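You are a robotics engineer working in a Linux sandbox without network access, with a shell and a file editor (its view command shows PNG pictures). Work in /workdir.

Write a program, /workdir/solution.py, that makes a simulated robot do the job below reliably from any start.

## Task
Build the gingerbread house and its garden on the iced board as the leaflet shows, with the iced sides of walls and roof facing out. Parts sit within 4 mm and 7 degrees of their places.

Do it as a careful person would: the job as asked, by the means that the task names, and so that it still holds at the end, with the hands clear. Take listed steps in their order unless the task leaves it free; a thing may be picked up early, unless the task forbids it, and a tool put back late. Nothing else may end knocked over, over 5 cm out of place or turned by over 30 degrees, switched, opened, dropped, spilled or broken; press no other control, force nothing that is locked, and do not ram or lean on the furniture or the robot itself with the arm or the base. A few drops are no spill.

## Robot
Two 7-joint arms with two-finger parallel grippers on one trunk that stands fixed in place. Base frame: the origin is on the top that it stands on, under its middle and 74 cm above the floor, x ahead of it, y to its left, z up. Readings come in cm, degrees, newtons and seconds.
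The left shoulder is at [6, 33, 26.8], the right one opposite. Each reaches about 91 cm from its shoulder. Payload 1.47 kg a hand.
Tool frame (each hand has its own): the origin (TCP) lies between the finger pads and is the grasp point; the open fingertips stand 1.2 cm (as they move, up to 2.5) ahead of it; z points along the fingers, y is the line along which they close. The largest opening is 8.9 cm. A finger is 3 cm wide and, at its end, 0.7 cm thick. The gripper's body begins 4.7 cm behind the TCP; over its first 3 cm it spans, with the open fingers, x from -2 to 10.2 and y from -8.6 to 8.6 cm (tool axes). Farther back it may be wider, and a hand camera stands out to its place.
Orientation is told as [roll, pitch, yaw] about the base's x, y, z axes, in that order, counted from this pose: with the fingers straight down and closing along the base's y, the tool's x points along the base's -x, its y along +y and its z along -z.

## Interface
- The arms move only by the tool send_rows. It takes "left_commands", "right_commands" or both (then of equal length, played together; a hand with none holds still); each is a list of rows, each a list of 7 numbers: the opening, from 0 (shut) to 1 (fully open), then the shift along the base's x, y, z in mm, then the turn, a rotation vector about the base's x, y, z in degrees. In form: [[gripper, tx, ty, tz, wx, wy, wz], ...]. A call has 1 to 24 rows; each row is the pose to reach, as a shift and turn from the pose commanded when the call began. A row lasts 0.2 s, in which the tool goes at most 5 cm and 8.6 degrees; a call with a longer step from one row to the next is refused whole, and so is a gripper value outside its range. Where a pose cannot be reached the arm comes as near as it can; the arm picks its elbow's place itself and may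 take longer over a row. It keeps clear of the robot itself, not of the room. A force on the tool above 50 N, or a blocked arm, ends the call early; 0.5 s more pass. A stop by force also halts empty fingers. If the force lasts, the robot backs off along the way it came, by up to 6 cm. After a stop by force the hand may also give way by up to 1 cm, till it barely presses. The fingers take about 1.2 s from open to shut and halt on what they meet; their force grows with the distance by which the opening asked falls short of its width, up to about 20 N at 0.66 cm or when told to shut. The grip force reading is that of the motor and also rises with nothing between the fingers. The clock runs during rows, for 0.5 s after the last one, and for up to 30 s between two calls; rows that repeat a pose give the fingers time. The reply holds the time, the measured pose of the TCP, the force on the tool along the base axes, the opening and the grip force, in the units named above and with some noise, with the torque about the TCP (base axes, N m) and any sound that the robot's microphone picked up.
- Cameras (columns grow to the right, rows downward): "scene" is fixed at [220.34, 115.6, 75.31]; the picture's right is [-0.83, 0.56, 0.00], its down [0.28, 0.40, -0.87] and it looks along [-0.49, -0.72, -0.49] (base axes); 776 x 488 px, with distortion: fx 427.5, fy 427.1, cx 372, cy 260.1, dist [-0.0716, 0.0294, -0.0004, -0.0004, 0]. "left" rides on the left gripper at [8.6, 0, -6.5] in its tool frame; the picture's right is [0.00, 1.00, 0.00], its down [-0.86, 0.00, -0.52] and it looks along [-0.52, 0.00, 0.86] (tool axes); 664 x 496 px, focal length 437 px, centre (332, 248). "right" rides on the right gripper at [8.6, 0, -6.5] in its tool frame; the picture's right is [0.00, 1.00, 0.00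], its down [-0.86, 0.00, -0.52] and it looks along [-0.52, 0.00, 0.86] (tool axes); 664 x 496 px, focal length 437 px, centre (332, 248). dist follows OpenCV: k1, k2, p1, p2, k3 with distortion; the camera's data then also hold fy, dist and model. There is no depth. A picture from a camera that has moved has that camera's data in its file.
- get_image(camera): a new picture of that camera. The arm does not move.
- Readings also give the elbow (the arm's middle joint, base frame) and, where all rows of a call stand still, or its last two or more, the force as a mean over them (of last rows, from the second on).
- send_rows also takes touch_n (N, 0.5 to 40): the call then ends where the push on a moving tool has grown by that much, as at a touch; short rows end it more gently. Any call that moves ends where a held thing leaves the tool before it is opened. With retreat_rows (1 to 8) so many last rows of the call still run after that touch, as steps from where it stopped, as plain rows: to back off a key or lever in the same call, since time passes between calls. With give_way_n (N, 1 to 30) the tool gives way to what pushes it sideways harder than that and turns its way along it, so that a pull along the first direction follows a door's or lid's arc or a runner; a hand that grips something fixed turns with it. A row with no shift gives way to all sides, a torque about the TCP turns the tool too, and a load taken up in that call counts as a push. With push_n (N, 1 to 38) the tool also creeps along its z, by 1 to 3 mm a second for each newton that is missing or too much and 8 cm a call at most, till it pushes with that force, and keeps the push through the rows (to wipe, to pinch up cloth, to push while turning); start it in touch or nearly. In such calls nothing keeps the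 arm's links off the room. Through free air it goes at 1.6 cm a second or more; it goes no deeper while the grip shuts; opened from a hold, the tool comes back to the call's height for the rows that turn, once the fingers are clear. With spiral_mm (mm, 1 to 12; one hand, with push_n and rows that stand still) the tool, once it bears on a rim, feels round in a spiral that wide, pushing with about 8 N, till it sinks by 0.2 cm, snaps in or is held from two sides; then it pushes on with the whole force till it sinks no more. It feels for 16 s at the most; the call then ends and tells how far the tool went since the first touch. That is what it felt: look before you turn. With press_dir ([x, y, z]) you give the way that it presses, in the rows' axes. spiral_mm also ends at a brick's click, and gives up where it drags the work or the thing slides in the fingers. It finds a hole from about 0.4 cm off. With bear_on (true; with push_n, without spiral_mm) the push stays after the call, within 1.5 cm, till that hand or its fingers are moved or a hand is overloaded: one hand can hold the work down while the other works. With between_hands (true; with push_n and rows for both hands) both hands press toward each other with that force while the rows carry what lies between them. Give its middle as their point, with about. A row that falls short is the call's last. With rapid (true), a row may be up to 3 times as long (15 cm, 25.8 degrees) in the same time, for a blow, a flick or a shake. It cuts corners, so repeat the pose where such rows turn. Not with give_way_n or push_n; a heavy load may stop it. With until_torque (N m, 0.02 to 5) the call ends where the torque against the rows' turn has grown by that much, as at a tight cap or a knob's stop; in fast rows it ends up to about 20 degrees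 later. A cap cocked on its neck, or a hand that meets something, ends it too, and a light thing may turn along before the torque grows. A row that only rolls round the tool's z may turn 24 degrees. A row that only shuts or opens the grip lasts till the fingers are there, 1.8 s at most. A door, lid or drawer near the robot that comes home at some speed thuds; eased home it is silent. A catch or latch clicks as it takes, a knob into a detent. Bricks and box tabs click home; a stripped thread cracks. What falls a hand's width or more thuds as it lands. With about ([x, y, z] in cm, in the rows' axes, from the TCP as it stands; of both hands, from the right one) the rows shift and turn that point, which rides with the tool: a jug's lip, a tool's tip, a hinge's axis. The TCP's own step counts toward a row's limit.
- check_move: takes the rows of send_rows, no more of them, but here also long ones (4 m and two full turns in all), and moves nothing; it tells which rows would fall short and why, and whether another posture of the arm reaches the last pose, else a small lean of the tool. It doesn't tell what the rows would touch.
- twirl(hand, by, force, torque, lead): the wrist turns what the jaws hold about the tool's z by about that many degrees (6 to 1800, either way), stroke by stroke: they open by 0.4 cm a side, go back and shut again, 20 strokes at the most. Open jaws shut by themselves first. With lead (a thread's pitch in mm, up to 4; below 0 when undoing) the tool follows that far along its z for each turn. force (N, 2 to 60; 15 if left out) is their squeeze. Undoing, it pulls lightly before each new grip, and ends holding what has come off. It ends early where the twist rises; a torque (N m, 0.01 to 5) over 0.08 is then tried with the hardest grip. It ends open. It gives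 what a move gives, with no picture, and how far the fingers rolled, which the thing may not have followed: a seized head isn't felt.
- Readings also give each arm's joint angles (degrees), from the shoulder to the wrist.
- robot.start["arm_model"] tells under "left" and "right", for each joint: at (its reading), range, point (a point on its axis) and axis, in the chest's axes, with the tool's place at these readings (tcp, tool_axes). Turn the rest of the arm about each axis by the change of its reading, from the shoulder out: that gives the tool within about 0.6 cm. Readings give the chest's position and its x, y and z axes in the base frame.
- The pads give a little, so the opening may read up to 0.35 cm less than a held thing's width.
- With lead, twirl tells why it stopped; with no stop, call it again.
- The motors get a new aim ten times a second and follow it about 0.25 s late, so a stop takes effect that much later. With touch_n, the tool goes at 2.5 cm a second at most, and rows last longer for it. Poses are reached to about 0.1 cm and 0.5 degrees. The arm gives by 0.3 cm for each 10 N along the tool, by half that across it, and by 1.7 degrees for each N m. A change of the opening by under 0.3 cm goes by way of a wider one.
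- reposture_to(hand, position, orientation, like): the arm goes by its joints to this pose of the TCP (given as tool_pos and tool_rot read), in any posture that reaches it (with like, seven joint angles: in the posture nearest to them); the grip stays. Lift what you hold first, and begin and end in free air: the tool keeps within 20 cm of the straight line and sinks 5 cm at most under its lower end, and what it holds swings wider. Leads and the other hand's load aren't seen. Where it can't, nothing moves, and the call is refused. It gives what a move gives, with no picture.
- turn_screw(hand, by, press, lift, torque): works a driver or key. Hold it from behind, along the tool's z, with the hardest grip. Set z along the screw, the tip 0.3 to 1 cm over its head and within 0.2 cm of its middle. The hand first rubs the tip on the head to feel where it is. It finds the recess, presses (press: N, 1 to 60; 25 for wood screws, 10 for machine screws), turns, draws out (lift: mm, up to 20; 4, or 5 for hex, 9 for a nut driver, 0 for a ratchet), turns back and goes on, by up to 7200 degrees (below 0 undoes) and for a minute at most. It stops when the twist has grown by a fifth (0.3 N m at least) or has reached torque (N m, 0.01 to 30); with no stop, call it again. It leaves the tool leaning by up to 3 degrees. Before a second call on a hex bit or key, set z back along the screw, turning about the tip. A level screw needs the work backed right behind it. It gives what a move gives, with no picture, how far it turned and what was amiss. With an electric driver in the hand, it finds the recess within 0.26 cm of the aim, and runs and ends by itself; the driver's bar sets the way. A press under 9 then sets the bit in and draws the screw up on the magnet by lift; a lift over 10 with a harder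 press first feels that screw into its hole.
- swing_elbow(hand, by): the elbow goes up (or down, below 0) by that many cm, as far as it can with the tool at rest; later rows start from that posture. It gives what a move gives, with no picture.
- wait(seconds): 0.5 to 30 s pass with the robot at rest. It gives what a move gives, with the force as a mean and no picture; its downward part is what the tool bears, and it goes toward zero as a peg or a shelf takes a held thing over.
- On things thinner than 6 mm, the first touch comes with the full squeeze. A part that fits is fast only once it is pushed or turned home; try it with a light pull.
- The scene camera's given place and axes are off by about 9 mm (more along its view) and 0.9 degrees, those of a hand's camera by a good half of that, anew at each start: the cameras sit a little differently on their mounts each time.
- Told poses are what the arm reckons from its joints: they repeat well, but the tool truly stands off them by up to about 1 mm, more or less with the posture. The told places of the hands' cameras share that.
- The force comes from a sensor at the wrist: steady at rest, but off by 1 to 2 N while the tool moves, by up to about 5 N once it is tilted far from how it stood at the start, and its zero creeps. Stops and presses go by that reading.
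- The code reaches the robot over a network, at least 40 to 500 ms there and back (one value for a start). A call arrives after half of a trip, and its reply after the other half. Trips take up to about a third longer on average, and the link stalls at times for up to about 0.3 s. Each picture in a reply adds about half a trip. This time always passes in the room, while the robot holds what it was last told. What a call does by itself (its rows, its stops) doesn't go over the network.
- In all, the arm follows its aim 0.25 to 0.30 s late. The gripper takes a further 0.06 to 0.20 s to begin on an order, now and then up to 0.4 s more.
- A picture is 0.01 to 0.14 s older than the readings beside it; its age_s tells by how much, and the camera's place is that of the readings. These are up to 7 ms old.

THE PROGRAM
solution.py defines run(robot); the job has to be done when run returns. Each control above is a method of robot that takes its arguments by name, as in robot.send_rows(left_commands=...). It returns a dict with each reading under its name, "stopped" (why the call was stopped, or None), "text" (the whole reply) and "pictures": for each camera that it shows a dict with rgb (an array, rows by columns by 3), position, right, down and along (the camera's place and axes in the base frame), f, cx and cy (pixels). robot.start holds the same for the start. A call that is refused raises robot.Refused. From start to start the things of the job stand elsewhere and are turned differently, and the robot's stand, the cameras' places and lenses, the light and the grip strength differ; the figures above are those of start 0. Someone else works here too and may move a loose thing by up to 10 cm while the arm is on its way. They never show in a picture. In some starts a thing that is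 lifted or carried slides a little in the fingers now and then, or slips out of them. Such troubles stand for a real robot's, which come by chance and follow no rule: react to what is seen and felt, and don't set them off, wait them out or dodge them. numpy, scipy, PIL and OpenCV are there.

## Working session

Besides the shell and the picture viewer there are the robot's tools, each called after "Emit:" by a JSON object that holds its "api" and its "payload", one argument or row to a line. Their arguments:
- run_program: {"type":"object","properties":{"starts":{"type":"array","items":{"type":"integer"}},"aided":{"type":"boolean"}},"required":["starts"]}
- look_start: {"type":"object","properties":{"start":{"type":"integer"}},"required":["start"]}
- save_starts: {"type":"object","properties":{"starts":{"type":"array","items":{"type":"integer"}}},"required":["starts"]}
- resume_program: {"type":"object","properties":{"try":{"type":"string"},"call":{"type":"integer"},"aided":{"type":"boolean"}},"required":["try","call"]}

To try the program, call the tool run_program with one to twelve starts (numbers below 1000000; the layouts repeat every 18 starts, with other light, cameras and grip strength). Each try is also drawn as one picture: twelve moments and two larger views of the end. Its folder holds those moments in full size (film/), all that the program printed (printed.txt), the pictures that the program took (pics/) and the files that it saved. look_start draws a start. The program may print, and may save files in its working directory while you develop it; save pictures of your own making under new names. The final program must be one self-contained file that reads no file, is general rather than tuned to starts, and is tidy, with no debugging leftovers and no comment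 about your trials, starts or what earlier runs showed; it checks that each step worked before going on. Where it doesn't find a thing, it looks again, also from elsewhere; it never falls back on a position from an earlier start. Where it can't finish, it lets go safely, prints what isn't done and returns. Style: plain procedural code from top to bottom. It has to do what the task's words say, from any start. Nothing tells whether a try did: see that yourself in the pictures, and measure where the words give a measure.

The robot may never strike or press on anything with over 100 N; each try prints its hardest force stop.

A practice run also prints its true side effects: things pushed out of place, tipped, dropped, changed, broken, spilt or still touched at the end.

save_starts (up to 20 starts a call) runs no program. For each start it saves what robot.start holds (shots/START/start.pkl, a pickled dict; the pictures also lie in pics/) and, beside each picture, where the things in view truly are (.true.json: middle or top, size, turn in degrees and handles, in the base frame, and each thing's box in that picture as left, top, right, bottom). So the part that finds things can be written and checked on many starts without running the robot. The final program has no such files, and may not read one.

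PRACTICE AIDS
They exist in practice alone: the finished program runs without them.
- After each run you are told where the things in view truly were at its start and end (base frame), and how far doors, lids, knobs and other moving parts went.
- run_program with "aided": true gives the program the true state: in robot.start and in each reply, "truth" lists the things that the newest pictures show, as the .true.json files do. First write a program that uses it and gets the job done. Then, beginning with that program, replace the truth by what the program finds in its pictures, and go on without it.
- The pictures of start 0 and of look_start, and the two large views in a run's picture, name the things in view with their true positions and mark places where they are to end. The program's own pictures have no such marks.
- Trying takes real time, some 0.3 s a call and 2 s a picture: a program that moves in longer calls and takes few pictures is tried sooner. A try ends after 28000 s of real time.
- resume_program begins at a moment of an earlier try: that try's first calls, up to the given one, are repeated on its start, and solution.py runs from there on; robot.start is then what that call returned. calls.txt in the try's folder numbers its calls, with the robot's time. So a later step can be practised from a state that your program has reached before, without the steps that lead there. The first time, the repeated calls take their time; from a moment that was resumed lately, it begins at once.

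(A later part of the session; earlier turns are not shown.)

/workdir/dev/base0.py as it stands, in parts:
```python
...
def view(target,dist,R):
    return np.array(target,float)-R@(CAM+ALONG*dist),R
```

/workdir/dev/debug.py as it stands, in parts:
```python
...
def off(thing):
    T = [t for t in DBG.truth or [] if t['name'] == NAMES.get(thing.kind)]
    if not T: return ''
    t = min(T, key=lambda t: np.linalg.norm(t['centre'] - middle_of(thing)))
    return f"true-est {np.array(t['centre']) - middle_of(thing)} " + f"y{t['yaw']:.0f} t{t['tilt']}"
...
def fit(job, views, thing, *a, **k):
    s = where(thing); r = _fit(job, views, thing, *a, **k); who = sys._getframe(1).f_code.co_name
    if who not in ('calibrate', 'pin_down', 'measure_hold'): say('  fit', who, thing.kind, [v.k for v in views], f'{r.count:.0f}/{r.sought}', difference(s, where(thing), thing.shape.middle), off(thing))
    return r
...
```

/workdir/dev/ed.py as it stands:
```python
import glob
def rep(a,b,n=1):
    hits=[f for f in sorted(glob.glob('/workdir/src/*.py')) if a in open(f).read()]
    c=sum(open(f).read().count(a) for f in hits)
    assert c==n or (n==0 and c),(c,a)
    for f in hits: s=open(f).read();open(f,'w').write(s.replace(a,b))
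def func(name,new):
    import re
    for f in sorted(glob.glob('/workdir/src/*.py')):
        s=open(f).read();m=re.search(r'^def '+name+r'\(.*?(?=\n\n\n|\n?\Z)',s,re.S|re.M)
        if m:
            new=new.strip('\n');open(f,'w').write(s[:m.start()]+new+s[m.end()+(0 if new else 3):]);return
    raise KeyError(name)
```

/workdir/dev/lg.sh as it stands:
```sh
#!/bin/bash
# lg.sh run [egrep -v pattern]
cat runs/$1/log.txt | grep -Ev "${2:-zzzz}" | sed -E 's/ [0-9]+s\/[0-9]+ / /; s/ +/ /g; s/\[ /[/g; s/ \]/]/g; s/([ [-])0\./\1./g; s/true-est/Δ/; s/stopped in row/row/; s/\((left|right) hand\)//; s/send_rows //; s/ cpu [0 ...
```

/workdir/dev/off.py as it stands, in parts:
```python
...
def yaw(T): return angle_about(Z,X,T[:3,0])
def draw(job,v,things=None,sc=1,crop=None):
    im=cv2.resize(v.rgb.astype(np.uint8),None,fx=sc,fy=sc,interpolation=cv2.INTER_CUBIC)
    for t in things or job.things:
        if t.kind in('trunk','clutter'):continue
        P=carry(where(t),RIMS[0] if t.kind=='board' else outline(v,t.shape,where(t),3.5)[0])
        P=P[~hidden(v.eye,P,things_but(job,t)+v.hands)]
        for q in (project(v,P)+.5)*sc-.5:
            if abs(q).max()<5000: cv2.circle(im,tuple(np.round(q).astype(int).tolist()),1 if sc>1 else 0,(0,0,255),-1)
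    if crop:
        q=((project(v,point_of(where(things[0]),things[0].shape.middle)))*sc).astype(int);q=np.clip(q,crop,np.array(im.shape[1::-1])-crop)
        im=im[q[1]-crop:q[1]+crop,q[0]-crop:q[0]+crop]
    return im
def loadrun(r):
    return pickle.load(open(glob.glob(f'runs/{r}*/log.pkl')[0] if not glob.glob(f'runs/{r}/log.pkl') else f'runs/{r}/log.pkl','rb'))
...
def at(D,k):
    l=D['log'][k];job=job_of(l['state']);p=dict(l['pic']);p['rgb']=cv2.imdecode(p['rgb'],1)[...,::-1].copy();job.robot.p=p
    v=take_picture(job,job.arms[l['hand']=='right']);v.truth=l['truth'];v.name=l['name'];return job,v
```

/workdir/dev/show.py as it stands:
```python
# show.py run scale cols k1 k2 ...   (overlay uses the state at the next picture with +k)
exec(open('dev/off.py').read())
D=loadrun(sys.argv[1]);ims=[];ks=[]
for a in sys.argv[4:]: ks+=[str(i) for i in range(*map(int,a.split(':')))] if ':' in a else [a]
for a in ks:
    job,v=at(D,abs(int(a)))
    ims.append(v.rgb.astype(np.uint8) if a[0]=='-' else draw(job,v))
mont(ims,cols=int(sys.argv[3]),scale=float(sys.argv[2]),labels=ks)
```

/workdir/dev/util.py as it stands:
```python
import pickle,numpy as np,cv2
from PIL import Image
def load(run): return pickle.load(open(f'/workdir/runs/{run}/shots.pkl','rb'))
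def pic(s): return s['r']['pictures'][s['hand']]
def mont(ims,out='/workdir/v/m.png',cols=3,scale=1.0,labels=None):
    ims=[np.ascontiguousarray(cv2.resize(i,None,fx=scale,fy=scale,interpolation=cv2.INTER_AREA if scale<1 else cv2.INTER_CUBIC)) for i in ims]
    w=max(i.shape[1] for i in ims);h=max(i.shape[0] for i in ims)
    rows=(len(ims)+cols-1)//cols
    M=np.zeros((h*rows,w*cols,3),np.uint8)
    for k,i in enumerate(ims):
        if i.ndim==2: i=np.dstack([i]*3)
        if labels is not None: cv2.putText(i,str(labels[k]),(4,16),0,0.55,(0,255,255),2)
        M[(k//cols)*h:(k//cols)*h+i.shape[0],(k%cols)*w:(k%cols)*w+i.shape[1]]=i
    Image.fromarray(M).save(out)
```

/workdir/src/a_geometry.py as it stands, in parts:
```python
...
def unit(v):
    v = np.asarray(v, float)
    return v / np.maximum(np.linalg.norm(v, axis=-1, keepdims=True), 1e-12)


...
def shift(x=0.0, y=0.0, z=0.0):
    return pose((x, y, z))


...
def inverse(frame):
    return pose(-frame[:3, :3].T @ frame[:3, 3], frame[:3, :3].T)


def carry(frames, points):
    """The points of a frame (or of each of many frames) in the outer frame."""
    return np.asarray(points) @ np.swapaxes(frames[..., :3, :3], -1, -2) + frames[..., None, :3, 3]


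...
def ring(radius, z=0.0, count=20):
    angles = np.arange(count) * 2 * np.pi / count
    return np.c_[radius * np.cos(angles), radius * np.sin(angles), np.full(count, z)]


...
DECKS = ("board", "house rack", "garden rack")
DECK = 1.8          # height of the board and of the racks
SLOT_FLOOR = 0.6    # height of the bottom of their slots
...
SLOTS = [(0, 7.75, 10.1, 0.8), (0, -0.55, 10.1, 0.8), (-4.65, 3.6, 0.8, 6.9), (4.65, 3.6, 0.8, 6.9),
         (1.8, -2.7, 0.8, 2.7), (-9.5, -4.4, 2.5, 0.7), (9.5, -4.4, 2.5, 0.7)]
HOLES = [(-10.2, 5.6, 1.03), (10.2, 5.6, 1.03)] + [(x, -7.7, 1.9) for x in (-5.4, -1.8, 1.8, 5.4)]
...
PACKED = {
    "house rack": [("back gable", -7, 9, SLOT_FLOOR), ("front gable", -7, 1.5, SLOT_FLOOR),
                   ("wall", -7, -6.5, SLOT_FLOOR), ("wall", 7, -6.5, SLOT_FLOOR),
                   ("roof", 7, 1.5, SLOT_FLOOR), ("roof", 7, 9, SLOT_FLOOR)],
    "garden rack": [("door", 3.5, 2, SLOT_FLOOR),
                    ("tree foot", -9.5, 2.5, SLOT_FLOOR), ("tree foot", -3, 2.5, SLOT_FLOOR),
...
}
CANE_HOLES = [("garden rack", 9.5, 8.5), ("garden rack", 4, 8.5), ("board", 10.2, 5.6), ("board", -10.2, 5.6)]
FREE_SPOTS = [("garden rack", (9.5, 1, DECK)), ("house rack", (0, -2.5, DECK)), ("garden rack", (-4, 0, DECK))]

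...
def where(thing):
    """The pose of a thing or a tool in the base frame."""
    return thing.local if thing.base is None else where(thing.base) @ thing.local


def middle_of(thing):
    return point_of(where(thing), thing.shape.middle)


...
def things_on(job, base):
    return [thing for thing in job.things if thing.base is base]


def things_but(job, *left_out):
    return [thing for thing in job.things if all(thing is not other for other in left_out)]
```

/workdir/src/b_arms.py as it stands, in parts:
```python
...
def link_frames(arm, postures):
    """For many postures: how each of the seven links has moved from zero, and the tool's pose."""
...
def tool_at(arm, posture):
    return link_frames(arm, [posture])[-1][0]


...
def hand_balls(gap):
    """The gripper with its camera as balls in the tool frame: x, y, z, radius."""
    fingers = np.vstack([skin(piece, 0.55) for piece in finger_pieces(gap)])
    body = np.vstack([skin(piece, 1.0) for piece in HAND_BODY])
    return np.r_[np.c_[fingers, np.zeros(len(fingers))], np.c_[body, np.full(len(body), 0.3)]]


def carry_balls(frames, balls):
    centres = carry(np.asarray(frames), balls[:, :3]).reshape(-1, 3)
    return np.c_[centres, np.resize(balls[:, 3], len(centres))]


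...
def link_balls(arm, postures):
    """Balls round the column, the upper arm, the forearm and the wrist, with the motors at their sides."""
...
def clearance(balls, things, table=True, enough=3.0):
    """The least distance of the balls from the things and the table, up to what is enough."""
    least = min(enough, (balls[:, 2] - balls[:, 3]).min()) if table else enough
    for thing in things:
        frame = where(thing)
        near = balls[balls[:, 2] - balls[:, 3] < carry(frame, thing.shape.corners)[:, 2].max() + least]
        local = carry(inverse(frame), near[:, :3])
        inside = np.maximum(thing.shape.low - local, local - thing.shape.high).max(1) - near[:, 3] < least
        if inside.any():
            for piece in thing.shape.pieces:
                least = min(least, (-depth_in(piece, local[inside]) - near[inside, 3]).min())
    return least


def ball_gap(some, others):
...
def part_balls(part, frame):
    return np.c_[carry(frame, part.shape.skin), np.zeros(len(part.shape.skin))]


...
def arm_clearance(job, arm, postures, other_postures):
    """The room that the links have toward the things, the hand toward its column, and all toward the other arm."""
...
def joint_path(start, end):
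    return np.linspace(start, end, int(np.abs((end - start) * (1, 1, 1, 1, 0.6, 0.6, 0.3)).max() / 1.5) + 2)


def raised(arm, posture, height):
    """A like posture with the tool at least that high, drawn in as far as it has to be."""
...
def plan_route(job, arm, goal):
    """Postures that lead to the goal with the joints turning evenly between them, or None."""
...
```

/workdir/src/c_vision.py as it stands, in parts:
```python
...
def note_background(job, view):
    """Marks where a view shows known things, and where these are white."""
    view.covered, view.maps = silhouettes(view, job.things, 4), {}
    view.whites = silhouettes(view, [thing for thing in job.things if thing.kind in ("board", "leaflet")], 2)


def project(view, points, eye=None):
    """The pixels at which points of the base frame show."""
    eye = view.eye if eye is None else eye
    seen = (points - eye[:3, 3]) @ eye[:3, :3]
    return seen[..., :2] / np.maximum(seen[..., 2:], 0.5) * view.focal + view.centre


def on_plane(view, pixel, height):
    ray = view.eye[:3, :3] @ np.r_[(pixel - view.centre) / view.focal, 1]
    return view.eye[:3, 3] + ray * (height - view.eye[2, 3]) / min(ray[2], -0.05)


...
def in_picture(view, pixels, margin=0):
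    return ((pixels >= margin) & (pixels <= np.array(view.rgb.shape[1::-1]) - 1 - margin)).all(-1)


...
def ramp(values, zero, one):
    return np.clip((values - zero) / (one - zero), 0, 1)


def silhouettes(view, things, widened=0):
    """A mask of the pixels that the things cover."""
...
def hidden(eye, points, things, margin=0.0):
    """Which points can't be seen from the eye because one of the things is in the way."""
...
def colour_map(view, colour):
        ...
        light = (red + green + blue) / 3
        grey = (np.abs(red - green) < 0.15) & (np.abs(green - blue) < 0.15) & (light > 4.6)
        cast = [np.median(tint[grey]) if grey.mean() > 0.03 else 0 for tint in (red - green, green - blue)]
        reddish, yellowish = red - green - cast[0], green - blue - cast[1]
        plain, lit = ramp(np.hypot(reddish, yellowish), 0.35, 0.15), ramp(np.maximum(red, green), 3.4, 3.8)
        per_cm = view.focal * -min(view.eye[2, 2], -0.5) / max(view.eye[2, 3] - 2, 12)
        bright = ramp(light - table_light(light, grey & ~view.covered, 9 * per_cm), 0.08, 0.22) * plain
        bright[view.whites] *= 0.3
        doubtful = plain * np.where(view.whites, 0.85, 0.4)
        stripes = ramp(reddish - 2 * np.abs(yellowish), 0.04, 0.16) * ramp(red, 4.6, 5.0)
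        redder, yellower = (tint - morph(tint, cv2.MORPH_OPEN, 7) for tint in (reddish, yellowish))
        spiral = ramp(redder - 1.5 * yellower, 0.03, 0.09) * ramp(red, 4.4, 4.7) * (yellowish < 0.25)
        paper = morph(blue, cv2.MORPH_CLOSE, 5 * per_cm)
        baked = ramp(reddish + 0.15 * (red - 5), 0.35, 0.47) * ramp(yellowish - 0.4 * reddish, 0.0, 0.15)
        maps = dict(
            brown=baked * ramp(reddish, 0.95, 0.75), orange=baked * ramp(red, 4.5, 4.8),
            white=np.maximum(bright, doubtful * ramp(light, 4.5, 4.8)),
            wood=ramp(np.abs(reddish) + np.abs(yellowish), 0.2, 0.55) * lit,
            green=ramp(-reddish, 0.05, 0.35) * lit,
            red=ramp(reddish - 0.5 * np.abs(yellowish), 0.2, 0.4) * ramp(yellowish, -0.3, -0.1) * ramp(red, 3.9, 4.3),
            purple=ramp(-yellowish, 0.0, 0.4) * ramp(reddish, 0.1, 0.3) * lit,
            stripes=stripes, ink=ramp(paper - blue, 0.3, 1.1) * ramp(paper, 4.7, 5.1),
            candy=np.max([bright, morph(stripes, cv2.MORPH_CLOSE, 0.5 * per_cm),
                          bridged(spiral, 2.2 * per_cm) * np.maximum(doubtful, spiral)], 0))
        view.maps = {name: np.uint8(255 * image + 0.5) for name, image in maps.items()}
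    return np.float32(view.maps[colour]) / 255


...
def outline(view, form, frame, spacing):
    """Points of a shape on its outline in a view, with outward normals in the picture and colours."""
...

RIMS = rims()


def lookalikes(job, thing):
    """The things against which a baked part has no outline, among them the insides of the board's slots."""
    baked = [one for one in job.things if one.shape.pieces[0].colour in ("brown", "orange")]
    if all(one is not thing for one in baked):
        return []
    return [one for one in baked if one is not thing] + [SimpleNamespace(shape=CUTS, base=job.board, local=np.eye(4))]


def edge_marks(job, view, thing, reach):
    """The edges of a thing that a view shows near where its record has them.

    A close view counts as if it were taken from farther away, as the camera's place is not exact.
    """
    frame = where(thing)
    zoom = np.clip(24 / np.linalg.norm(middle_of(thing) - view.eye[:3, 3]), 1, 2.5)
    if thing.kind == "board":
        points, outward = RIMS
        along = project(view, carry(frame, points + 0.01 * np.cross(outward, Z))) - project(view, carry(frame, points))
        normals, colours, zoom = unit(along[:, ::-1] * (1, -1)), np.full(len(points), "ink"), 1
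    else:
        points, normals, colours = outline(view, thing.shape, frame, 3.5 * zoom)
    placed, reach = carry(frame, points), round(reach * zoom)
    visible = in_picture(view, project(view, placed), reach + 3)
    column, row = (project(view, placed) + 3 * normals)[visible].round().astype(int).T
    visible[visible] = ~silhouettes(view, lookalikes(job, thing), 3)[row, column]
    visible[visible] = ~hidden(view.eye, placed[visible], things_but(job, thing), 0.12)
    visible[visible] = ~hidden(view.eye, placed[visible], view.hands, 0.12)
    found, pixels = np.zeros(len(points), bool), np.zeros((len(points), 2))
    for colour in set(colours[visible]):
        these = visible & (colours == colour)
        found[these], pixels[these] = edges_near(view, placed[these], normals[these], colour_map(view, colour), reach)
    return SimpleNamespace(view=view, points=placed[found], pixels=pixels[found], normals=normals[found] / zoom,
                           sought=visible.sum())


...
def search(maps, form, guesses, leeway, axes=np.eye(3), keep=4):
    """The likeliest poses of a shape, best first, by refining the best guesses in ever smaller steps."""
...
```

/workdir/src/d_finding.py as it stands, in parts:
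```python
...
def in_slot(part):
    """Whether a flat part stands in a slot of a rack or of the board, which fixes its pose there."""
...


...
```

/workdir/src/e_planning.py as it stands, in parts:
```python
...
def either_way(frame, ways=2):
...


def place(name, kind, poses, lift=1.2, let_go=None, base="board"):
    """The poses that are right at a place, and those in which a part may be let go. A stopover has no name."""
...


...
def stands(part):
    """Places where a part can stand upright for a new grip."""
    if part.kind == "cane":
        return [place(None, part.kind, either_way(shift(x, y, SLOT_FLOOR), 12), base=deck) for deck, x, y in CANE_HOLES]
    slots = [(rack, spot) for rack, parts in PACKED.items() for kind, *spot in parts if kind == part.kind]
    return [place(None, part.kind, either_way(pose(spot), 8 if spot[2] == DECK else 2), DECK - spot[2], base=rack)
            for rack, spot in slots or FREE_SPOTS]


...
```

View /workdir/v/m.png

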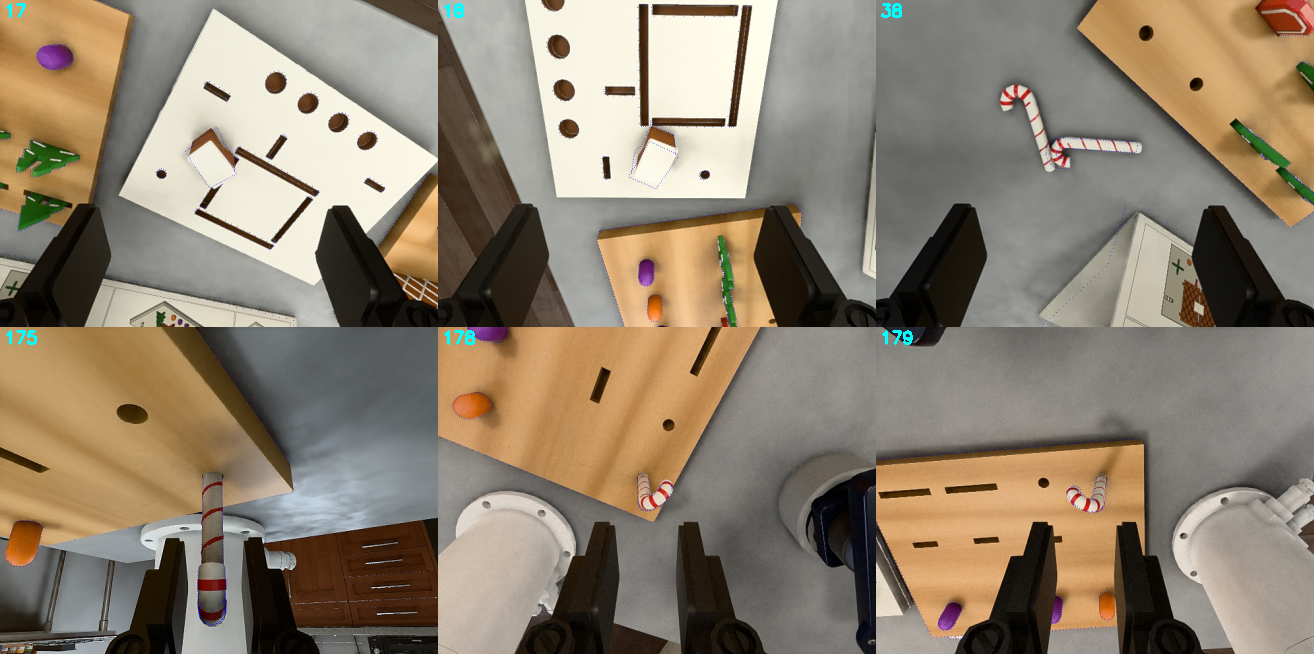

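```bash
cd /workdir && cat dev/t12.py; python3 dev/t12.py candy 028_start8:175,178,179,167,166,171
```

```text
# t12.py map run:k,k ... : crops round the picture's middle (or the held part) with a colour map
exec(open('dev/off.py').read())
ims=[];ms=[];lab=[]
for a in sys.argv[2:]:
    r,ks=a.split(':');D=loadrun(r)
    for k in map(int,ks.split(',')):
        job,v=at(D,k);p=[t for t in job.things if in_hand(t)]
        q=np.clip((project(v,middle_of(p[0])) if p else v.centre).astype(int),120,(664-120,496-120));c=lambda im:im[q[1]-120:q[1]+120,q[0]-120:q[0]+120]
        ims.append(np.vstack([c(v.rgb.astype(np.uint8)),c(np.dstack([np.uint8(colour_map(v,sys.argv[1])*255)]*3))]));lab.append(f'{r[-2:]}:{k}')
mont(ims,cols=6,scale=1,labels=lab)
```

View /workdir/v/m.png

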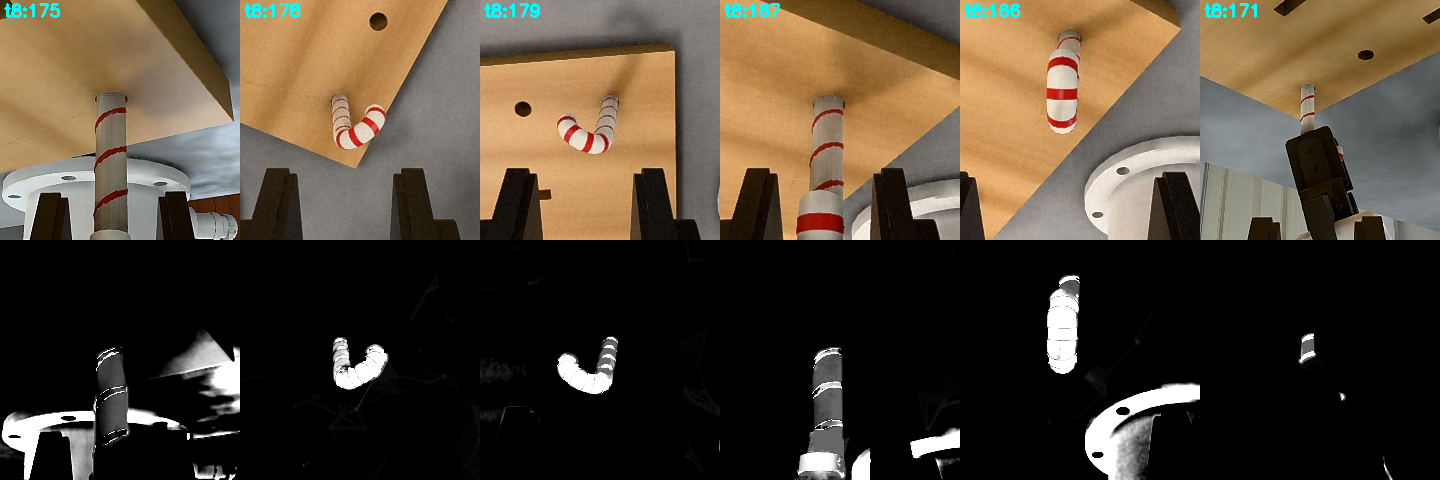

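```bash
cd /workdir && cat > /tmp/a.py <<'P'
exec(open('dev/off.py').read())
D=loadrun('028_start8')
job,v=at(D,149);L,R=job.arms
q=np.array([55.1,-62.5,5.9,150.3,10.4,72.3,149.])
for name in ('leaflet','board','house rack','garden rack'):
    F=where(job.large[name]);B=link_balls(R,[q])[1];P=carry(inverse(F),B[:,:3])
    print(name,F[:2,3],yaw(F),'max y',(P[:,1]+B[:,3]).max(),B[np.argmax(P[:,1])], 'shoulders',carry(inverse(F),[L.points[0],R.points[0]])[:,:2].ravel())
F=where(job.large['leaflet'])
print([round((carry(inverse(F),link_balls(R,[l['state']['arms'][1]['posture']])[1][:,:3])[:,1]+5).max()) for l in D['log'][::4]])
job,v=at(D,167);L,R=job.arms
print(R.posture,where(R)[:3,3])
for r in sorted(glob.glob('runs/02[48]_*'))+sorted(glob.glob('runs/018_*')):
    try: st=pickle.load(open(r+'/log.pkl','rb'))['end']
    except Exception as e: continue
    T={t[0]:t[1] for t in st['things']}
    if 'leaflet' in T: print(r[5:],T['leaflet'][:2,3],round(yaw(T['leaflet'])),carry(inverse(T['leaflet']),[L.points[0],R.points[0]])[:,1])
P
python3 /tmp/a.py
```

```text
leaflet [ 30.8 -21.2] 132.0 max y 54.39228547211813 [ -7.9  -52.04  44.97   5.  ] shoulders [ 56.87 -17.84   7.8   26.3 ]
board [40.24 -5.77] 135.2275966159949 max y 71.73101849257498 [ -7.9  -52.04  44.97   5.  ] shoulders [51.61 -3.42  5.11 43.41]
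house rack [ 62.89 -27.99] 124.37155141972319 max y 77.04935449983535 [ -7.9  -52.04  44.97   5.  ] shoulders [82.34 12.55 27.85 49.78]
garden rack [21.81 16.21] 135.06576992514425 max y 74.29533839215395 [ -7.9  -52.04  44.97   5.  ] shoulders [ 23.07  -0.73 -23.56  45.98]
[32, 41, 56, 56, 32, 56, 35, 33, 31, 31, 33, 33, 32, 32, 31, 31, 31, 31, 31, 33, 32, 42, 42, 31, 31, 31, 31, 31, 48, 48, 47, 47, 47, 47, 47, 47, 47, 47, 31, 56, 47, 47, 31, 31, 56, 56, 56, 56, 56, 47, 32, 56, 56, 56, 56, 56, 56, 56, 47, 33, 56, 56, 56, 31, 31, 56, 31, 31, 31, 56, 31, 31]
[ 41.1 -55.4 -40.4 116.2 -34.1 108.2  93.3] [ 30.08 -52.01  38.82]
024_start10 [28.4 -0.8] 92 [21.2  23.48]
024_start11 [26.4  0.8] 88 [21.5  19.17]
024_start14 [29.6 -4.4] 92 [22.27 24.55]
024_start15 [26.8  2.4] 88 [21.85 19.52]
024_start16 [26.8  0. ] 84 [24.13 17.2 ]
024_start2 [28.4 -1.6] 96 [18.65 25.53]
024_start7 [27.6 -2.8] 92 [20.33 22.61]
024_start8 [ 30.8 -21.2] 132 [-17.84  26.3 ]
028_start0 [25.6  2.4] 88 [20.65 18.32]
028_start10 [28.4 -0.8] 92 [21.2  23.48]
028_start12 [25.6 -2.4] 84 [23.19 16.26]
028_start15 [26.8  2.4] 88 [21.85 19.52]
028_start17 [27.2 -3.6] 88 [22.46 20.13]
028_start3 [27.2 -4.4] 92 [19.87 22.15]
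028_start6 [32.4 28.8] 92 [26.23 28.51]
028_start8 [ 30.8 -21.2] 132 [-17.84  26.3 ]
018_start1 [28.4 -2. ] 88 [23.6  21.27]
018_start12 [25.6 -2.4] 84 [23.19 16.26]
018_start13 [26.8 -4.8] 84 [24.63 17.71]
018_start4 [27.2  2.8] 92 [20.13 22.4 ]
018_start5 [27.6 -2. ] 92 [20.36 22.64]
018_start9 [27.6 -2.4] 88 [22.82 20.49]
```

```bash
cd /workdir && cat > /tmp/a.py <<'P'
exec(open('dev/off.py').read())
D=loadrun('028_start8')
job,v=at(D,169);L,R=job.arms
R.posture=np.array([41.1,-55.4,-40.4,116.2,-34.1,108.2,93.3]);R.local=tool_at(R,R.posture)
L.posture=np.array([64.7,-35.3,22.7,159.7,5.5,74.7,-27.7]);L.local=tool_at(L,L.posture);g=np.array([51.22,56.09,2.38,45.72,.06,93.08,8.])
def parts(q):
    held=things_on(job,L);balls=np.vstack([hand_balls(round(L.gap,1))[::3]]+[part_balls(p,p.local)[::3] for p in held])
    hb=carry_balls(link_frames(L,q)[-1],balls);col,up,fo,wr=link_balls(L,q)
    o={t.kind:round(clearance(hb,[t],False),1) for t in things_but(job,*held)}
    o.update({'L'+t.kind:round(clearance(np.r_[up,fo,wr],[t],False),1) for t in things_but(job,*held)})
    return {k:v for k,v in o.items() if v<2.5}, round(arm_clearance(job,L,q,[R.posture]),1)
for n,q in (('start',L.posture),('goal',g)):
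    print(n,tool_at(L,q)[:3,3],tool_at(L,q)[:3,2],parts([q]))
    for h in (22,29,36,44):
        r=raised(L,q,h);print('  ',h,r.round(),tool_at(L,r)[:3,3],parts(joint_path(q,r)))
for h in (22,29,36,44): print(h,parts(joint_path(raised(L,L.posture,h),raised(L,g,h))))
print(plan_route(job,L,g))
P
python3 /tmp/a.py
```

```text
start [ 8.85 14.5  14.22] [ 0.08  0.37 -0.93] ({'trunk': np.float64(1.7), 'Ltrunk': np.float64(0.1)}, np.float64(0.1))
   22 [ 64. -41.  20. 150.   4.  90. -30.] [ 8.85 14.5  22.  ] ({'trunk': np.float64(1.7), 'Ltrunk': np.float64(-0.0)}, np.float64(-0.0))
   29 [ 63. -42.  19. 139.   2. 101. -32.] [ 8.85 14.5  29.  ] ({'trunk': np.float64(1.7), 'Ltrunk': np.float64(-0.1)}, np.float64(-0.1))
   36 [ 64. -39.  16. 126.   0. 112. -32.] [ 8.85 14.5  36.  ] ({'trunk': np.float64(1.5), 'Ltrunk': np.float64(-0.1)}, np.float64(-0.1))
   44 [ 61. -34.  17. 109.  -1. 124. -34.] [ 8.85 14.5  44.  ] ({'trunk': np.float64(1.3), 'Ltrunk': np.float64(-0.2)}, np.float64(-0.2))
goal [ 44.2  -17.58  13.6 ] [-0.18  0.18 -0.97] ({}, 3.0)
   22 [51. 41.  2. 57.  1. 96.  8.] [ 41.79 -14.39  22.  ] ({}, 3.0)
   29 [ 51.  31.   2.  62.   1. 101.   8.] [ 39.38 -11.2   29.  ] ({}, 3.0)
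   36 [ 50.  19.   2.  69.   1. 107.   8.] [35.76 -6.41 36.  ] ({}, 3.0)
   44 [51. 56.  2. 46.  0. 93.  8.] [ 44.2  -17.58  13.6 ] ({}, 3.0)
22 ({'trunk': np.float64(1.6), 'chimney': np.float64(2.4), 'Ltrunk': np.float64(-1.7)}, np.float64(-1.7))
29 ({'trunk': np.float64(1.7), 'Ltrunk': np.float64(-0.8)}, np.float64(-0.8))
36 ({'trunk': np.float64(1.7), 'Ltrunk': np.float64(-0.0)}, np.float64(-0.0))
44 ({'trunk': np.float64(1.7), 'back gable': np.float64(2.2), 'Ltrunk': np.float64(-0.7)}, np.float64(-0.7))
None
```

```bash
cd /workdir && cat > dev/sum.sh <<'P'
#!/bin/bash
# sum.sh RUN.. : one line per step with its troubles
for r in "$@"; do echo "== $r"; python3 - $r <<'Q'
import sys,re,collections
c=collections.Counter();out=[]
for l in open(f'/workdir/runs/{sys.argv[1]}/log.txt'):
    for key,pat in dict(miss='push_home False',moves='=====',none='NONE',gone='still_there False',reach='reach_round False',nogrip='grip False',slip='holding False|left the tool',nopin='pin_down .* False',lost='LOST',travel='travel FAILED',refused='REFUSED',noview='NO VIEW',unput='put False',wrong='sits_right False',blocked='blocked',thud='thud',crash='crash',trace='Traceback',recentre='recentred',off='posture off').items():
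        if re.search(pat,l): c[key]+=1
    m=re.search(r'^\[(\d+).*FILL (.*) (True|False)',l)
    if m:
        if c['moves']==1: del c['moves']
        if c or m[3]=='False': out.append(f"{m[2]}@{m[1]}{'' if m[3]=='True' else ' FAILED'}: "+' '.join(f'{k}{v}' for k,v in c.items()))
        c.clear()
if c: out.append('end: '+' '.join(f'{k}{v}' for k,v in c.items()))
print(' | '.join(out))
Q
done
P
chmod +x dev/sum.sh; dev/sum.sh 028_start{0,3,6,17,8}; dev/lg.sh 028_start6 "fit_deck|locate|settle|line_up|stop left|NO VIEW" | awk '/FILL right tree tip/{f=1;next} f{print} /FILL right candy/{exit}' | grep -E "=====|still_there|take|reach_r|find_ag"
```

```text
== 028_start0
gable with the window@134: off2 moves2 travel1 | gable with the doorway@256: miss1 | door@313: miss1 | chimney@422: travel2 | left candy cane@730: moves2 refused1 miss2 travel1 | right candy cane@787: moves2 travel1 | gumdrop 4@937: miss1
== 028_start3
left wall@139: off1 miss1 | right wall@180: miss1 | door@316: miss6 | chimney@384 FAILED: moves2 none2 | left candy cane@648: moves2 miss3 | right candy cane@902: moves4 miss16 unput1 | gumdrop 1@940: miss1
== 028_start6
gable with the window@131: nopin4 lost1 | chimney@434 FAILED: noview8 nopin9 off1 lost2 moves2 none2 | right tree foot@548: miss1 refused1 | left candy cane@711: moves3 gone1 reach1 miss1 | right candy cane@770: refused1 miss2 | gumdrop 2@866: moves2 nogrip1
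== 028_start17
left wall@118: off1 | door@294: travel5 miss9 | chimney@492: moves5 reach3 gone1 nopin2 | left candy cane@749: moves2 travel1 miss4 | right candy cane@818: moves2 slip3 unput1 miss2 | gumdrop 1@858: miss1 | gumdrop 2@913: miss2 | gumdrop 3@995: miss4 | gumdrop 4@1044: miss2
== 028_start8
gable with the window@109: miss1 | chimney@341: travel2 | left tree tip@458: off1 | right tree tip@500: travel1 | left candy cane@904 FAILED: moves9 refused7 miss15 unput2 blocked1 off1 travel3 reach1 nopin6 lost2 none2 noview4 | right candy cane@996 FAILED: noview8 nopin6 travel2 lost2 moves2 none2
[627 p162] next_move ===== left candy cane garden rack1.2 left w .96 .60 .60 1.80 gap 2.36 2.36 hover 2.20
[630 p163] fit still_there cane [163] 75/84 [.61 -.75 -. . . -.74] Δ [-.04 .08 -.01] y-144 t90
[630 p163] still_there False Δ [-.04 .08 -.01] y-144 t90
[630 p163] reach_round False Δ [-.04 .08 -.01] y-144 t90
[632 p163] take False .20 Δ [-.04 .08 -.01] y-144 t90
[636 p165] find_again cane True Δ [-.01 .09 .01] y-144 t90
[636 p165] next_move ===== left candy cane garden rack1.2 left w .96 1.00 1.00 2.32 gap 2.36 2.36 hover 2.20
[639 p166] fit still_there cane [166] 102/108 [.01 .02 -. . . .06] Δ [-.02 .07 .01] y-144 t90
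[643 p167] agree reach_round cane [167] 93/95
[647 p167] take True 17.40 Δ [.03 .15 -.05] y-144 t90
[668 p173] next_move ===== left candy cane left candy cane left w .96 .00 .00 .75 gap 2.36 2.36 hover 2.20
[671 p174] fit still_there cane [174] 101/109 [-.29 -.14 -.12 2.85 -5.29 -1.14] Δ [.03 .09 .09] y-151 t6
[675 p175] agree reach_round cane [175] 90/121
[679 p175] take True 18.10 Δ [.07 .04 .1] y-151 t6
[711 p183] next_move ===== right candy cane right candy cane left w .96 1.50 2.68 6.54 gap 2.36 2.36 hover 2.20
[715 p184] fit still_there cane [184] 115/122 [.04 .05 -. . -. .07] Δ [.03 . .01] y143 t90
[719 p185] agree reach_round cane [185] 80/93
[723 p185] take True 18.90 Δ [.06 -.07 -.04] y143 t90
```

```bash
cd /workdir && for r in 17 3; do dev/lg.sh 028_start$r "line_up|travel" | awk '/FILL gable with the doorway/{f=1;next} f{print} /FILL door/{exit}' | grep -E "=====|hold|push_home|put|fit_deck board" | sed 's/fit fit_deck //' | awk 'NR<=13 || /True/ || /push_home/'; done; python3 dev/show.py 028_start17 1 2 $(grep -A40 "FILL gable with the doorway" runs/028_start17/log.txt | grep -m1 " hold " | sed -E 's/.*hold \[([0-9]+), ([0-9]+)\].*/\1 \2/')
```

```text
[181 p50] next_move ===== door door left w .70 1.00 1.00 2.23 gap 2.10 2.10 hover 11.20
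[200 p53] board [53] 106/108 [.06 -.02 .07 .02 -. .07] Δ [-.06 .03 -.02] y-6 t0
[200 p53] board [52] 156/166 [-.17 .13 -.04 . .01 -.01] Δ [.11 -.1 .02] y-6 t0
[200 p53] hold [53 52] 19/24 17/19 [-.05 -.08 -.03] Δ [-.06 -.01 -.01] y-96 t0
[207 p53] push_home False [-.01 -.03 1.07]
[210 p55] board [54] 106/108 [-.01 .03 -. .02 -. -.] Δ [-.05 -. -.01] y-6 t0
[210 p55] board [55] 156/166 [-.17 .09 -.04 . .01 -.01] Δ [.12 -.09 .03] y-6 t0
[210 p55] hold [54 55] 22/24 17/19 [-.03 . -.16] Δ [-.02 -.07 -.11] y-96 t0
[217 p55] push_home False [-.01 .02 1.09]
[220 p57] board [56] 106/108 [.03 -.02 .03 .01 -.01 .03] Δ [-.08 .02 -.05] y-6 t0
[220 p57] board [57] 156/166 [-.2 .11 -.07 . .01 -.04] Δ [.12 -.09 .02] y-6 t0
[220 p57] hold [56 57] 15/24 15/16 [.07 -.09 .08] Δ [-.01 .02 -.07] y-96 t1
[224 p57] push_home False [.01 -.04 1.12]
[231 p59] push_home False [-.02 -.03 1.21]
[238 p61] push_home False [. -.01 1.27]
[251 p63] push_home False [.05 -.01 1.16]
[258 p65] push_home False [-.01 -.05 1.17]
[270 p67] push_home False [.01 -.04 1.23]
[279 p69] push_home False [-.04 -.02 1.33]
[286 p71] push_home True [.04 .01 .15]
[294 p75] put True Δ [-.07 -.08 -.01] y-95 t0
[213 p54] next_move ===== door door left w .70 1.00 1.00 1.68 gap 2.10 2.10 hover 11.20
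[236 p57] board [57] 86/89 [.04 .05 -.02 -.01 -.01 -.06] Δ [-.2 .02 .01] y91 t0
[236 p57] board [56] 108/118 [-.04 -.16 -.02 . -.01 .1] Δ [-.16 .18 .03] y91 t0
[236 p57] hold [57 56] 21/26 37/41 [.13 -.07 .21] Δ [-.15 -.03 -.13] y1 t1
[240 p57] push_home False [.03 .01 1.07]
[243 p59] board [58] 86/89 [.02 .01 .01 -.01 -.01 -.01] Δ [-.22 .01 .] y91 t0
[243 p59] board [59] 108/117 [-.08 -.19 -.03 . -. .09] Δ [-.14 .2 .03] y91 t0
[243 p59] hold [58 59] 21/26 35/39 [.04 -.04 .06] Δ [-.09 -. -.11] y1 t1
[253 p59] push_home True [.01 -. .11]
[255 p61] board [60] 109/110 [-.09 .04 .02 -.06 -.05 -.01] Δ [-.13 -.04 -.02] y91 t0
[255 p61] board [61] 62/76 [. -.25 -.04 -. . .09] Δ [-.13 .21 .02] y91 t0
[255 p61] hold [60 61] 7/11 9/12 [-.45 -1.04 2.4] Δ [.15 -.02 -1.23] y1 t1
[258 p63] board [62] 86/89 [.06 -.05 .01 . . .03] Δ [-.19 .02 -.02] y91 t0
[264 p63] push_home False [.04 .06 1.03]
[277 p65] push_home False [-. -.07 .92]
[285 p67] push_home False [.05 -.01 1.06]
[292 p69] push_home False [.05 -.03 1.09]
[303 p71] push_home False [.07 -.02 1.19]
[310 p73] push_home True [. -.03 .13]
[316 p75] put True Δ [-.04 .04 -.03] y1 t0
```

View /workdir/v/m.png

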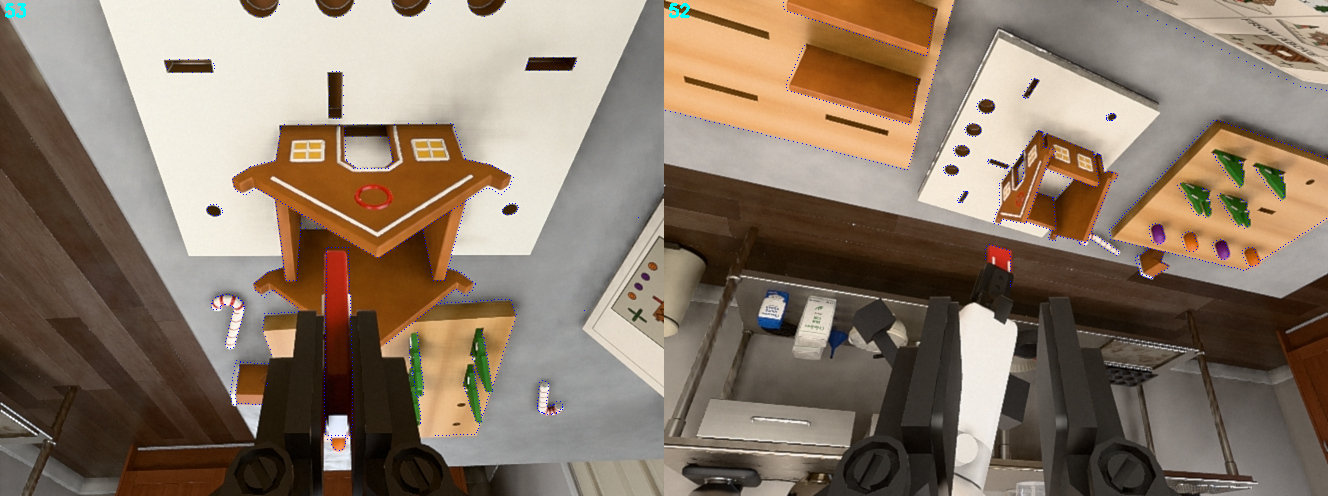

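```bash
cd /workdir && cat > dev/miss.py <<'P'
import glob,re,collections,sys
st=collections.defaultdict(list)
for f in sorted(sum([glob.glob(f'runs/{p}*/log.txt') for p in sys.argv[1:]],[])):
    kind=None;seq=''
    for l in open(f):
        m=re.search(r'===== (.*?) (left|right) w (\S+)',l)
        if m:
            n=m.group(1);seq=''
            kind=[k for k in ('rack1.2','board1.2','rack0','window','doorway','wall','door','roof','chimney','foot','tip','cane','gumdrop') if k in n][0]
        m=re.search(r'push_home (T|F)',l)
        if m: seq+=m[1]
        m=re.search(r'\] put (T|F)',l)
        if m and seq: st[kind].append(f"{len(seq)}{'!' if m[1]=='F' else ''}{'d' if seq.count('T')>1 else ''}"+(f"({f[6:8]}_{f[14:-8]})" if len(seq)>4 else ''))
for k,v in st.items(): print(k,' '.join(v))
P
python3 dev/miss.py 024 026 028;  dev/lg.sh 028_start3 "line_up|travel" | awk '/FILL left candy/{f=1;next} f{print} /FILL right candy/{exit}' | grep -E "=====|hold|push_home|put|fit_deck|take" | sed 's/fit fit_deck //' | awk 'NR<=22 || /True/ || /push_home/ || /====/'
```

```text
window 1 1 1 1 2 1 1 1 1 1 1 1 2
wall 1 2 2d 1 1 4 1 5(24_15) 1 1 1 1 1 2 1 1 1 1 1 1 2 2 1 1 1 1
doorway 1 1 1 6(24_15) 1 1 1 1 2 1 1 1 1
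door 1 1 1 14!(24_15) 4d 1 1 1 1 2 10(28_17) 8d(28_3) 1 1
roof 1 1 1 1 1 1 1 1 1 1 1 1 1 1 1 1 1 1 1 1 1 1 1 1 1 1
chimney 1 1 1 2d 1 1 1 1 1 1
foot 2 4 1 1 2 1 4 1 1 2 5(24_2) 1 1 1 1 1 1 1 2 3 1 1 3 1 1 1 1 1 1 1 2 1 1
tip 1 1 1 1 1 1 1 1 1 1 1 1 1 1 1 1 1 1 1 1 1 1 1 1 1 1 1 1 1 1 1
rack1.2 4 2 2 14!(24_11) 6(24_11) 6(24_14) 2 1 1 3 1 1 1 1 1 2 2 1 4 2 14!(28_3) 1 1 14!(28_8) 2 1
cane 14!(24_10) 1 1 1 1 5(24_14) 1 1 3 1 3 1 5(24_7) 1 2 1 2 3 3 3 2 3
gumdrop 1 1 2 1 1 1 2 1 1 1 1 1! 1 1 1 1 1 1 2 1 1 1 1 1 1 1 1 1 1 2 1 3 1 1 1 1 1 1 1 3 1 1 1 1 2 2 3 5(28_17) 3 2 1 1 1 1 1 1 1 1 1 1 1
rack0 1 1 1 1 1 1 1 1 1 1 2d 1 1 1 1 1 1
[648 p141] next_move ===== right candy cane garden rack1.2 left w .96 .60 .60 1.64 gap 2.36 2.36 hover 2.20
[660 p143] take True 18.70 Δ [-.07 -.09 -.05] y26 t90
[664 p145] garden rack [145] 13/13 [. -.1 -. -. . -.05] 
[664 p145] garden rack [144] 197/201 [.08 .02 -.01 .02 .02 .14] 
[664 p145] hold [145 144] 72/91 30/41 [-.01 .03 .69] Δ [.06 .03 .01] y-150 t0
[670 p145] push_home False [.02 -.03 1.2]
[673 p147] garden rack [146] 13/13 [. -.04 -. -. . -.01] 
[673 p147] garden rack [147] 199/202 [.11 .01 -.02 .01 .01 .09] 
[673 p147] hold [146 147] 73/91 32/42 [-. .03 .39] Δ [.07 .05 .02] y-150 t0
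[680 p147] push_home False [-.02 -.06 1.19]
[683 p149] garden rack [148] 13/13 [-. .05 . . -. .01] 
[683 p149] garden rack [149] 199/202 [.11 -.03 -.02 . .01 .08] 
[683 p149] hold [148 149] 76/90 30/41 [-.02 .03 -.12] Δ [.01 .07 .04] y-150 t1
[689 p149] push_home False [.03 -.03 1.08]
[692 p151] garden rack [150] 13/13 [-. . . . . -.02] 
[692 p151] garden rack [151] 198/202 [.11 -.04 -.02 .01 .01 .09] 
[692 p151] hold [150 151] 69/89 27/42 [.04 .05 .41] Δ [.06 .08 .07] y-150 t0
[698 p151] push_home False [-.06 .04 1.16]
[701 p153] garden rack [152] 14/14 [. -.01 -. -. -. .1] 
[701 p153] garden rack [153] 198/201 [.11 -.01 -.02 . .01 .02] 
[701 p153] hold [152 153] 76/90 34/42 [-.04 -.04 -.08] Δ [.05 .11 .04] y-150 t0
[708 p153] push_home False [. -. 1.15]
[715 p155] push_home False [.03 .05 1.01]
[723 p157] push_home False [.01 -. 1.19]
[733 p159] push_home False [.02 -.02 1.19]
[743 p161] push_home False [.04 -.03 1.14]
[754 p163] push_home False [.05 .01 1.05]
[764 p165] push_home False [-.02 -.07 1.17]
[774 p167] push_home False [-.01 -.06 1.19]
[788 p169] push_home False [.06 -.03 1.19]
[796 p171] push_home False [.02 -.04 1.02]
[801 p173] next_move ===== None garden rack0 left w .96 .00 1.71 2.42 gap None 1.46 hover 1
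[809 p175] push_home True [.02 .02 .09]
[817 p179] put True Δ [.11 -.15 -.] y91 t90
[817 p179] next_move ===== right candy cane garden rack1.2 left w .96 .20 1.75 2.73 gap 1.46 2.36 hover 2.20
[828 p181] take True 17.90 Δ [.04 -.11 -.05] y90 t90
[840 p183] push_home True [-.03 -.06 -.01]
[848 p187] put True Δ [.16 -.08 -.03] y0 t5
[848 p187] next_move ===== right candy cane right candy cane left w .96 .00 .00 1.27 gap 2.36 2.36 hover 2.20
[860 p189] take True 18.90 Δ [.1 .01 .04] y-1 t4
[871 p191] push_home False [-.05 .09 1.1]
[884 p193] push_home False [-.01 -.01 1.11]
[894 p195] push_home True [-.06 -.01 .09]
[902 p199] put True Δ [. .07 .02] y91 t1
```

```bash
cd /workdir && python3 - <<'P'
exec(open('dev/ed.py').read())
rep('''CANE_HOLES = [("garden rack", 9.5, 8.5), ("garden rack", 4, 8.5), ("board", 10.2, 5.6), ("board", -10.2, 5.6)]
''','''CANE_HOLES = {"garden rack": [(9.5, 8.5, 1.03), (4, 8.5, 1.03)], "board": HOLES[:2]}
''')
rep('''        return [place(None, part.kind, either_way(shift(x, y, SLOT_FLOOR), 12), base=deck) for deck, x, y in CANE_HOLES]
''','''        return [place(None, part.kind, either_way(shift(x, y, SLOT_FLOOR), 12), base=deck)
                for deck, holes in CANE_HOLES.items() for x, y, _ in holes]
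''')
func('rims','''
def rims(holes, slots=()):
    """Points on the rims of holes and slots, with their outward directions."""
    points, outward = [], []
    for x, y, diameter in holes:
        points += list(ring(diameter / 2, DECK, 16) + (x, y, 0))
        outward += list(ring(1, count=16))
    for (x, y, *size), (across, along), side in product(slots, ((X, Y), (Y, X)), (-1, 1)):
        half = np.r_[size, 0] / 2
        for way in np.linspace(0.22 - half @ along, half @ along - 0.22, int(3 + 2 * half @ along)):
            points.append((x, y, DECK) + side * across * half + way * along)
            outward.append(side * across)
    return np.array(points), np.array(outward)
''')
rep('RIMS = rims()','RIMS = {"board": (*rims(HOLES, SLOTS), "ink"), "garden rack": (*rims(CANE_HOLES["garden rack"]), "hole")}')
rep('''def lookalikes(job, thing):''','''def edges_of(view, thing, spacing):
    """The outline of a thing and the rims cut in it. The board's iced outline is too uneven to count."""
    frame = where(thing)
    edges = [] if thing.kind == "board" else [outline(view, thing.shape, frame, spacing)]
    if thing.kind in RIMS:
        points, outward, colour = RIMS[thing.kind]
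        along = project(view, carry(frame, points + 0.01 * np.cross(outward, Z))) - project(view, carry(frame, points))
        edges.append((points, unit(along[:, ::-1] * (1, -1)), np.full(len(points), colour)))
    return map(np.concatenate, zip(*edges))


def lookalikes(job, thing):''')
rep('''    frame = where(thing)
    zoom = np.clip(24 / np.linalg.norm(middle_of(thing) - view.eye[:3, 3]), 1, 2.5)
    if thing.kind == "board":
        points, outward = RIMS
        along = project(view, carry(frame, points + 0.01 * np.cross(outward, Z))) - project(view, carry(frame, points))
        normals, colours, zoom = unit(along[:, ::-1] * (1, -1)), np.full(len(points), "ink"), 1
    else:
        points, normals, colours = outline(view, thing.shape, frame, 3.5 * zoom)
    placed, reach = carry(frame, points), round(reach * zoom)
''','''    zoom = 1 if thing.kind in DECKS else np.clip(24 / np.linalg.norm(middle_of(thing) - view.eye[:3, 3]), 1, 2.5)
    points, normals, colours = edges_of(view, thing, 3.5 * zoom)
    placed, reach = carry(where(thing), points), round(reach * zoom)
''')
rep('''    visible[visible] = ~silhouettes(view, lookalikes(job, thing), 3)[row, column]
''','''    white_on_white = (colours[visible] == "white") & view.whites[row, column]
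    visible[visible] = ~(white_on_white | silhouettes(view, lookalikes(job, thing), 3)[row, column])
''')
rep('''    """Marks where a view shows known things, and where these are white."""
    view.covered, view.maps = silhouettes(view, job.things, 4), {}
    view.whites = silhouettes(view, [thing for thing in job.things if thing.kind in ("board", "leaflet")], 2)
''','''    """Marks where a view shows known things, and where these are white or wooden."""
    view.covered, view.maps = silhouettes(view, job.things, 4), {}
    view.whites = silhouettes(view, [thing for thing in job.things if thing.kind in ("board", "leaflet")], 2)
    view.woods = silhouettes(view, [thing for thing in job.things if thing.kind in PACKED])
''')
rep('np.where(view.whites, 0.85, 0.4)','np.where(view.whites | view.woods, 0.85, 0.4)')
rep('''            stripes=stripes, ink=ramp(paper - blue, 0.3, 1.1) * ramp(paper, 4.7, 5.1),
''','''            stripes=stripes, hole=hole, ink=hole * ramp(paper, 4.7, 5.1),
''')
rep('''        baked = ramp(reddish + 0.15''','''        hole = ramp(paper - blue, 0.3, 1.1)
        baked = ramp(reddish + 0.15''')
s=open('dev/off.py').read().replace("RIMS[0] if t.kind=='board' else outline(v,t.shape,where(t),3.5)[0]","next(edges_of(v,t,3.5))").replace("('trunk','clutter')","('trunk','clutter','room')");open('dev/off.py','w').write(s)
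P
cat > /tmp/a.py <<'P'
exec(open('dev/off.py').read())
# measure the rack's holes against the rack's outline and riders
from scipy.optimize import least_squares
res=[]
for r in ('028_start3','028_start0','028_start17','028_start8'):
    D=loadrun(r);n=0
    for k in range(20,len(D['log']),3):
        job,v=at(D,k);rack=job.large['garden rack']
        H=carry(where(rack),[(9.5,8.5,DECK),(4,8.5,DECK)]);
        if not in_picture(v,project(v,H),20).all() or np.linalg.norm(H[0]-v.eye[:3,3])>36 or hidden(v.eye,H,things_but(job,rack)+v.hands,1).any(): continue
        keep=RIMS.pop('garden rack');a=fit(job,[v],rack,(.3,.3,.08,.05,.05,.7),(8,5,3),[p for p in things_on(job,rack) if in_slot(p)]);RIMS['garden rack']=keep
        if a.count<150: continue
        m=edge_marks(job,v,rack,4);P=carry(inverse(where(rack)),m.points);o=[]
        for c in ((9.5,8.5),(4,8.5)):
            s=np.hypot(*(P[:,:2]-c).T)<.7
            if s.sum()<12: o+=[np.nan]*3;continue
            Q=carry(inverse(where(rack)),[on_plane(v,p,where(rack)[2,3]+DECK) for p in m.pixels[s]])[:,:2]-c
            o+=list(least_squares(lambda x:np.hypot(*(Q-x[:2]).T)-x[2]/2,[0,0,1],loss='soft_l1',f_scale=.03).x)
        res.append(o);n+=1
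        if n>5: break
res=np.array(res);print(len(res),np.isnan(res).sum(0),np.nanmedian(res,0),np.nanstd(res,0))
P
python3 /tmp/a.py
```

```text
2 [0 0 0 0 0 0] [-0.    0.    1.03  0.01  0.    1.02] [0.01 0.01 0.01 0.02 0.   0.  ]
```

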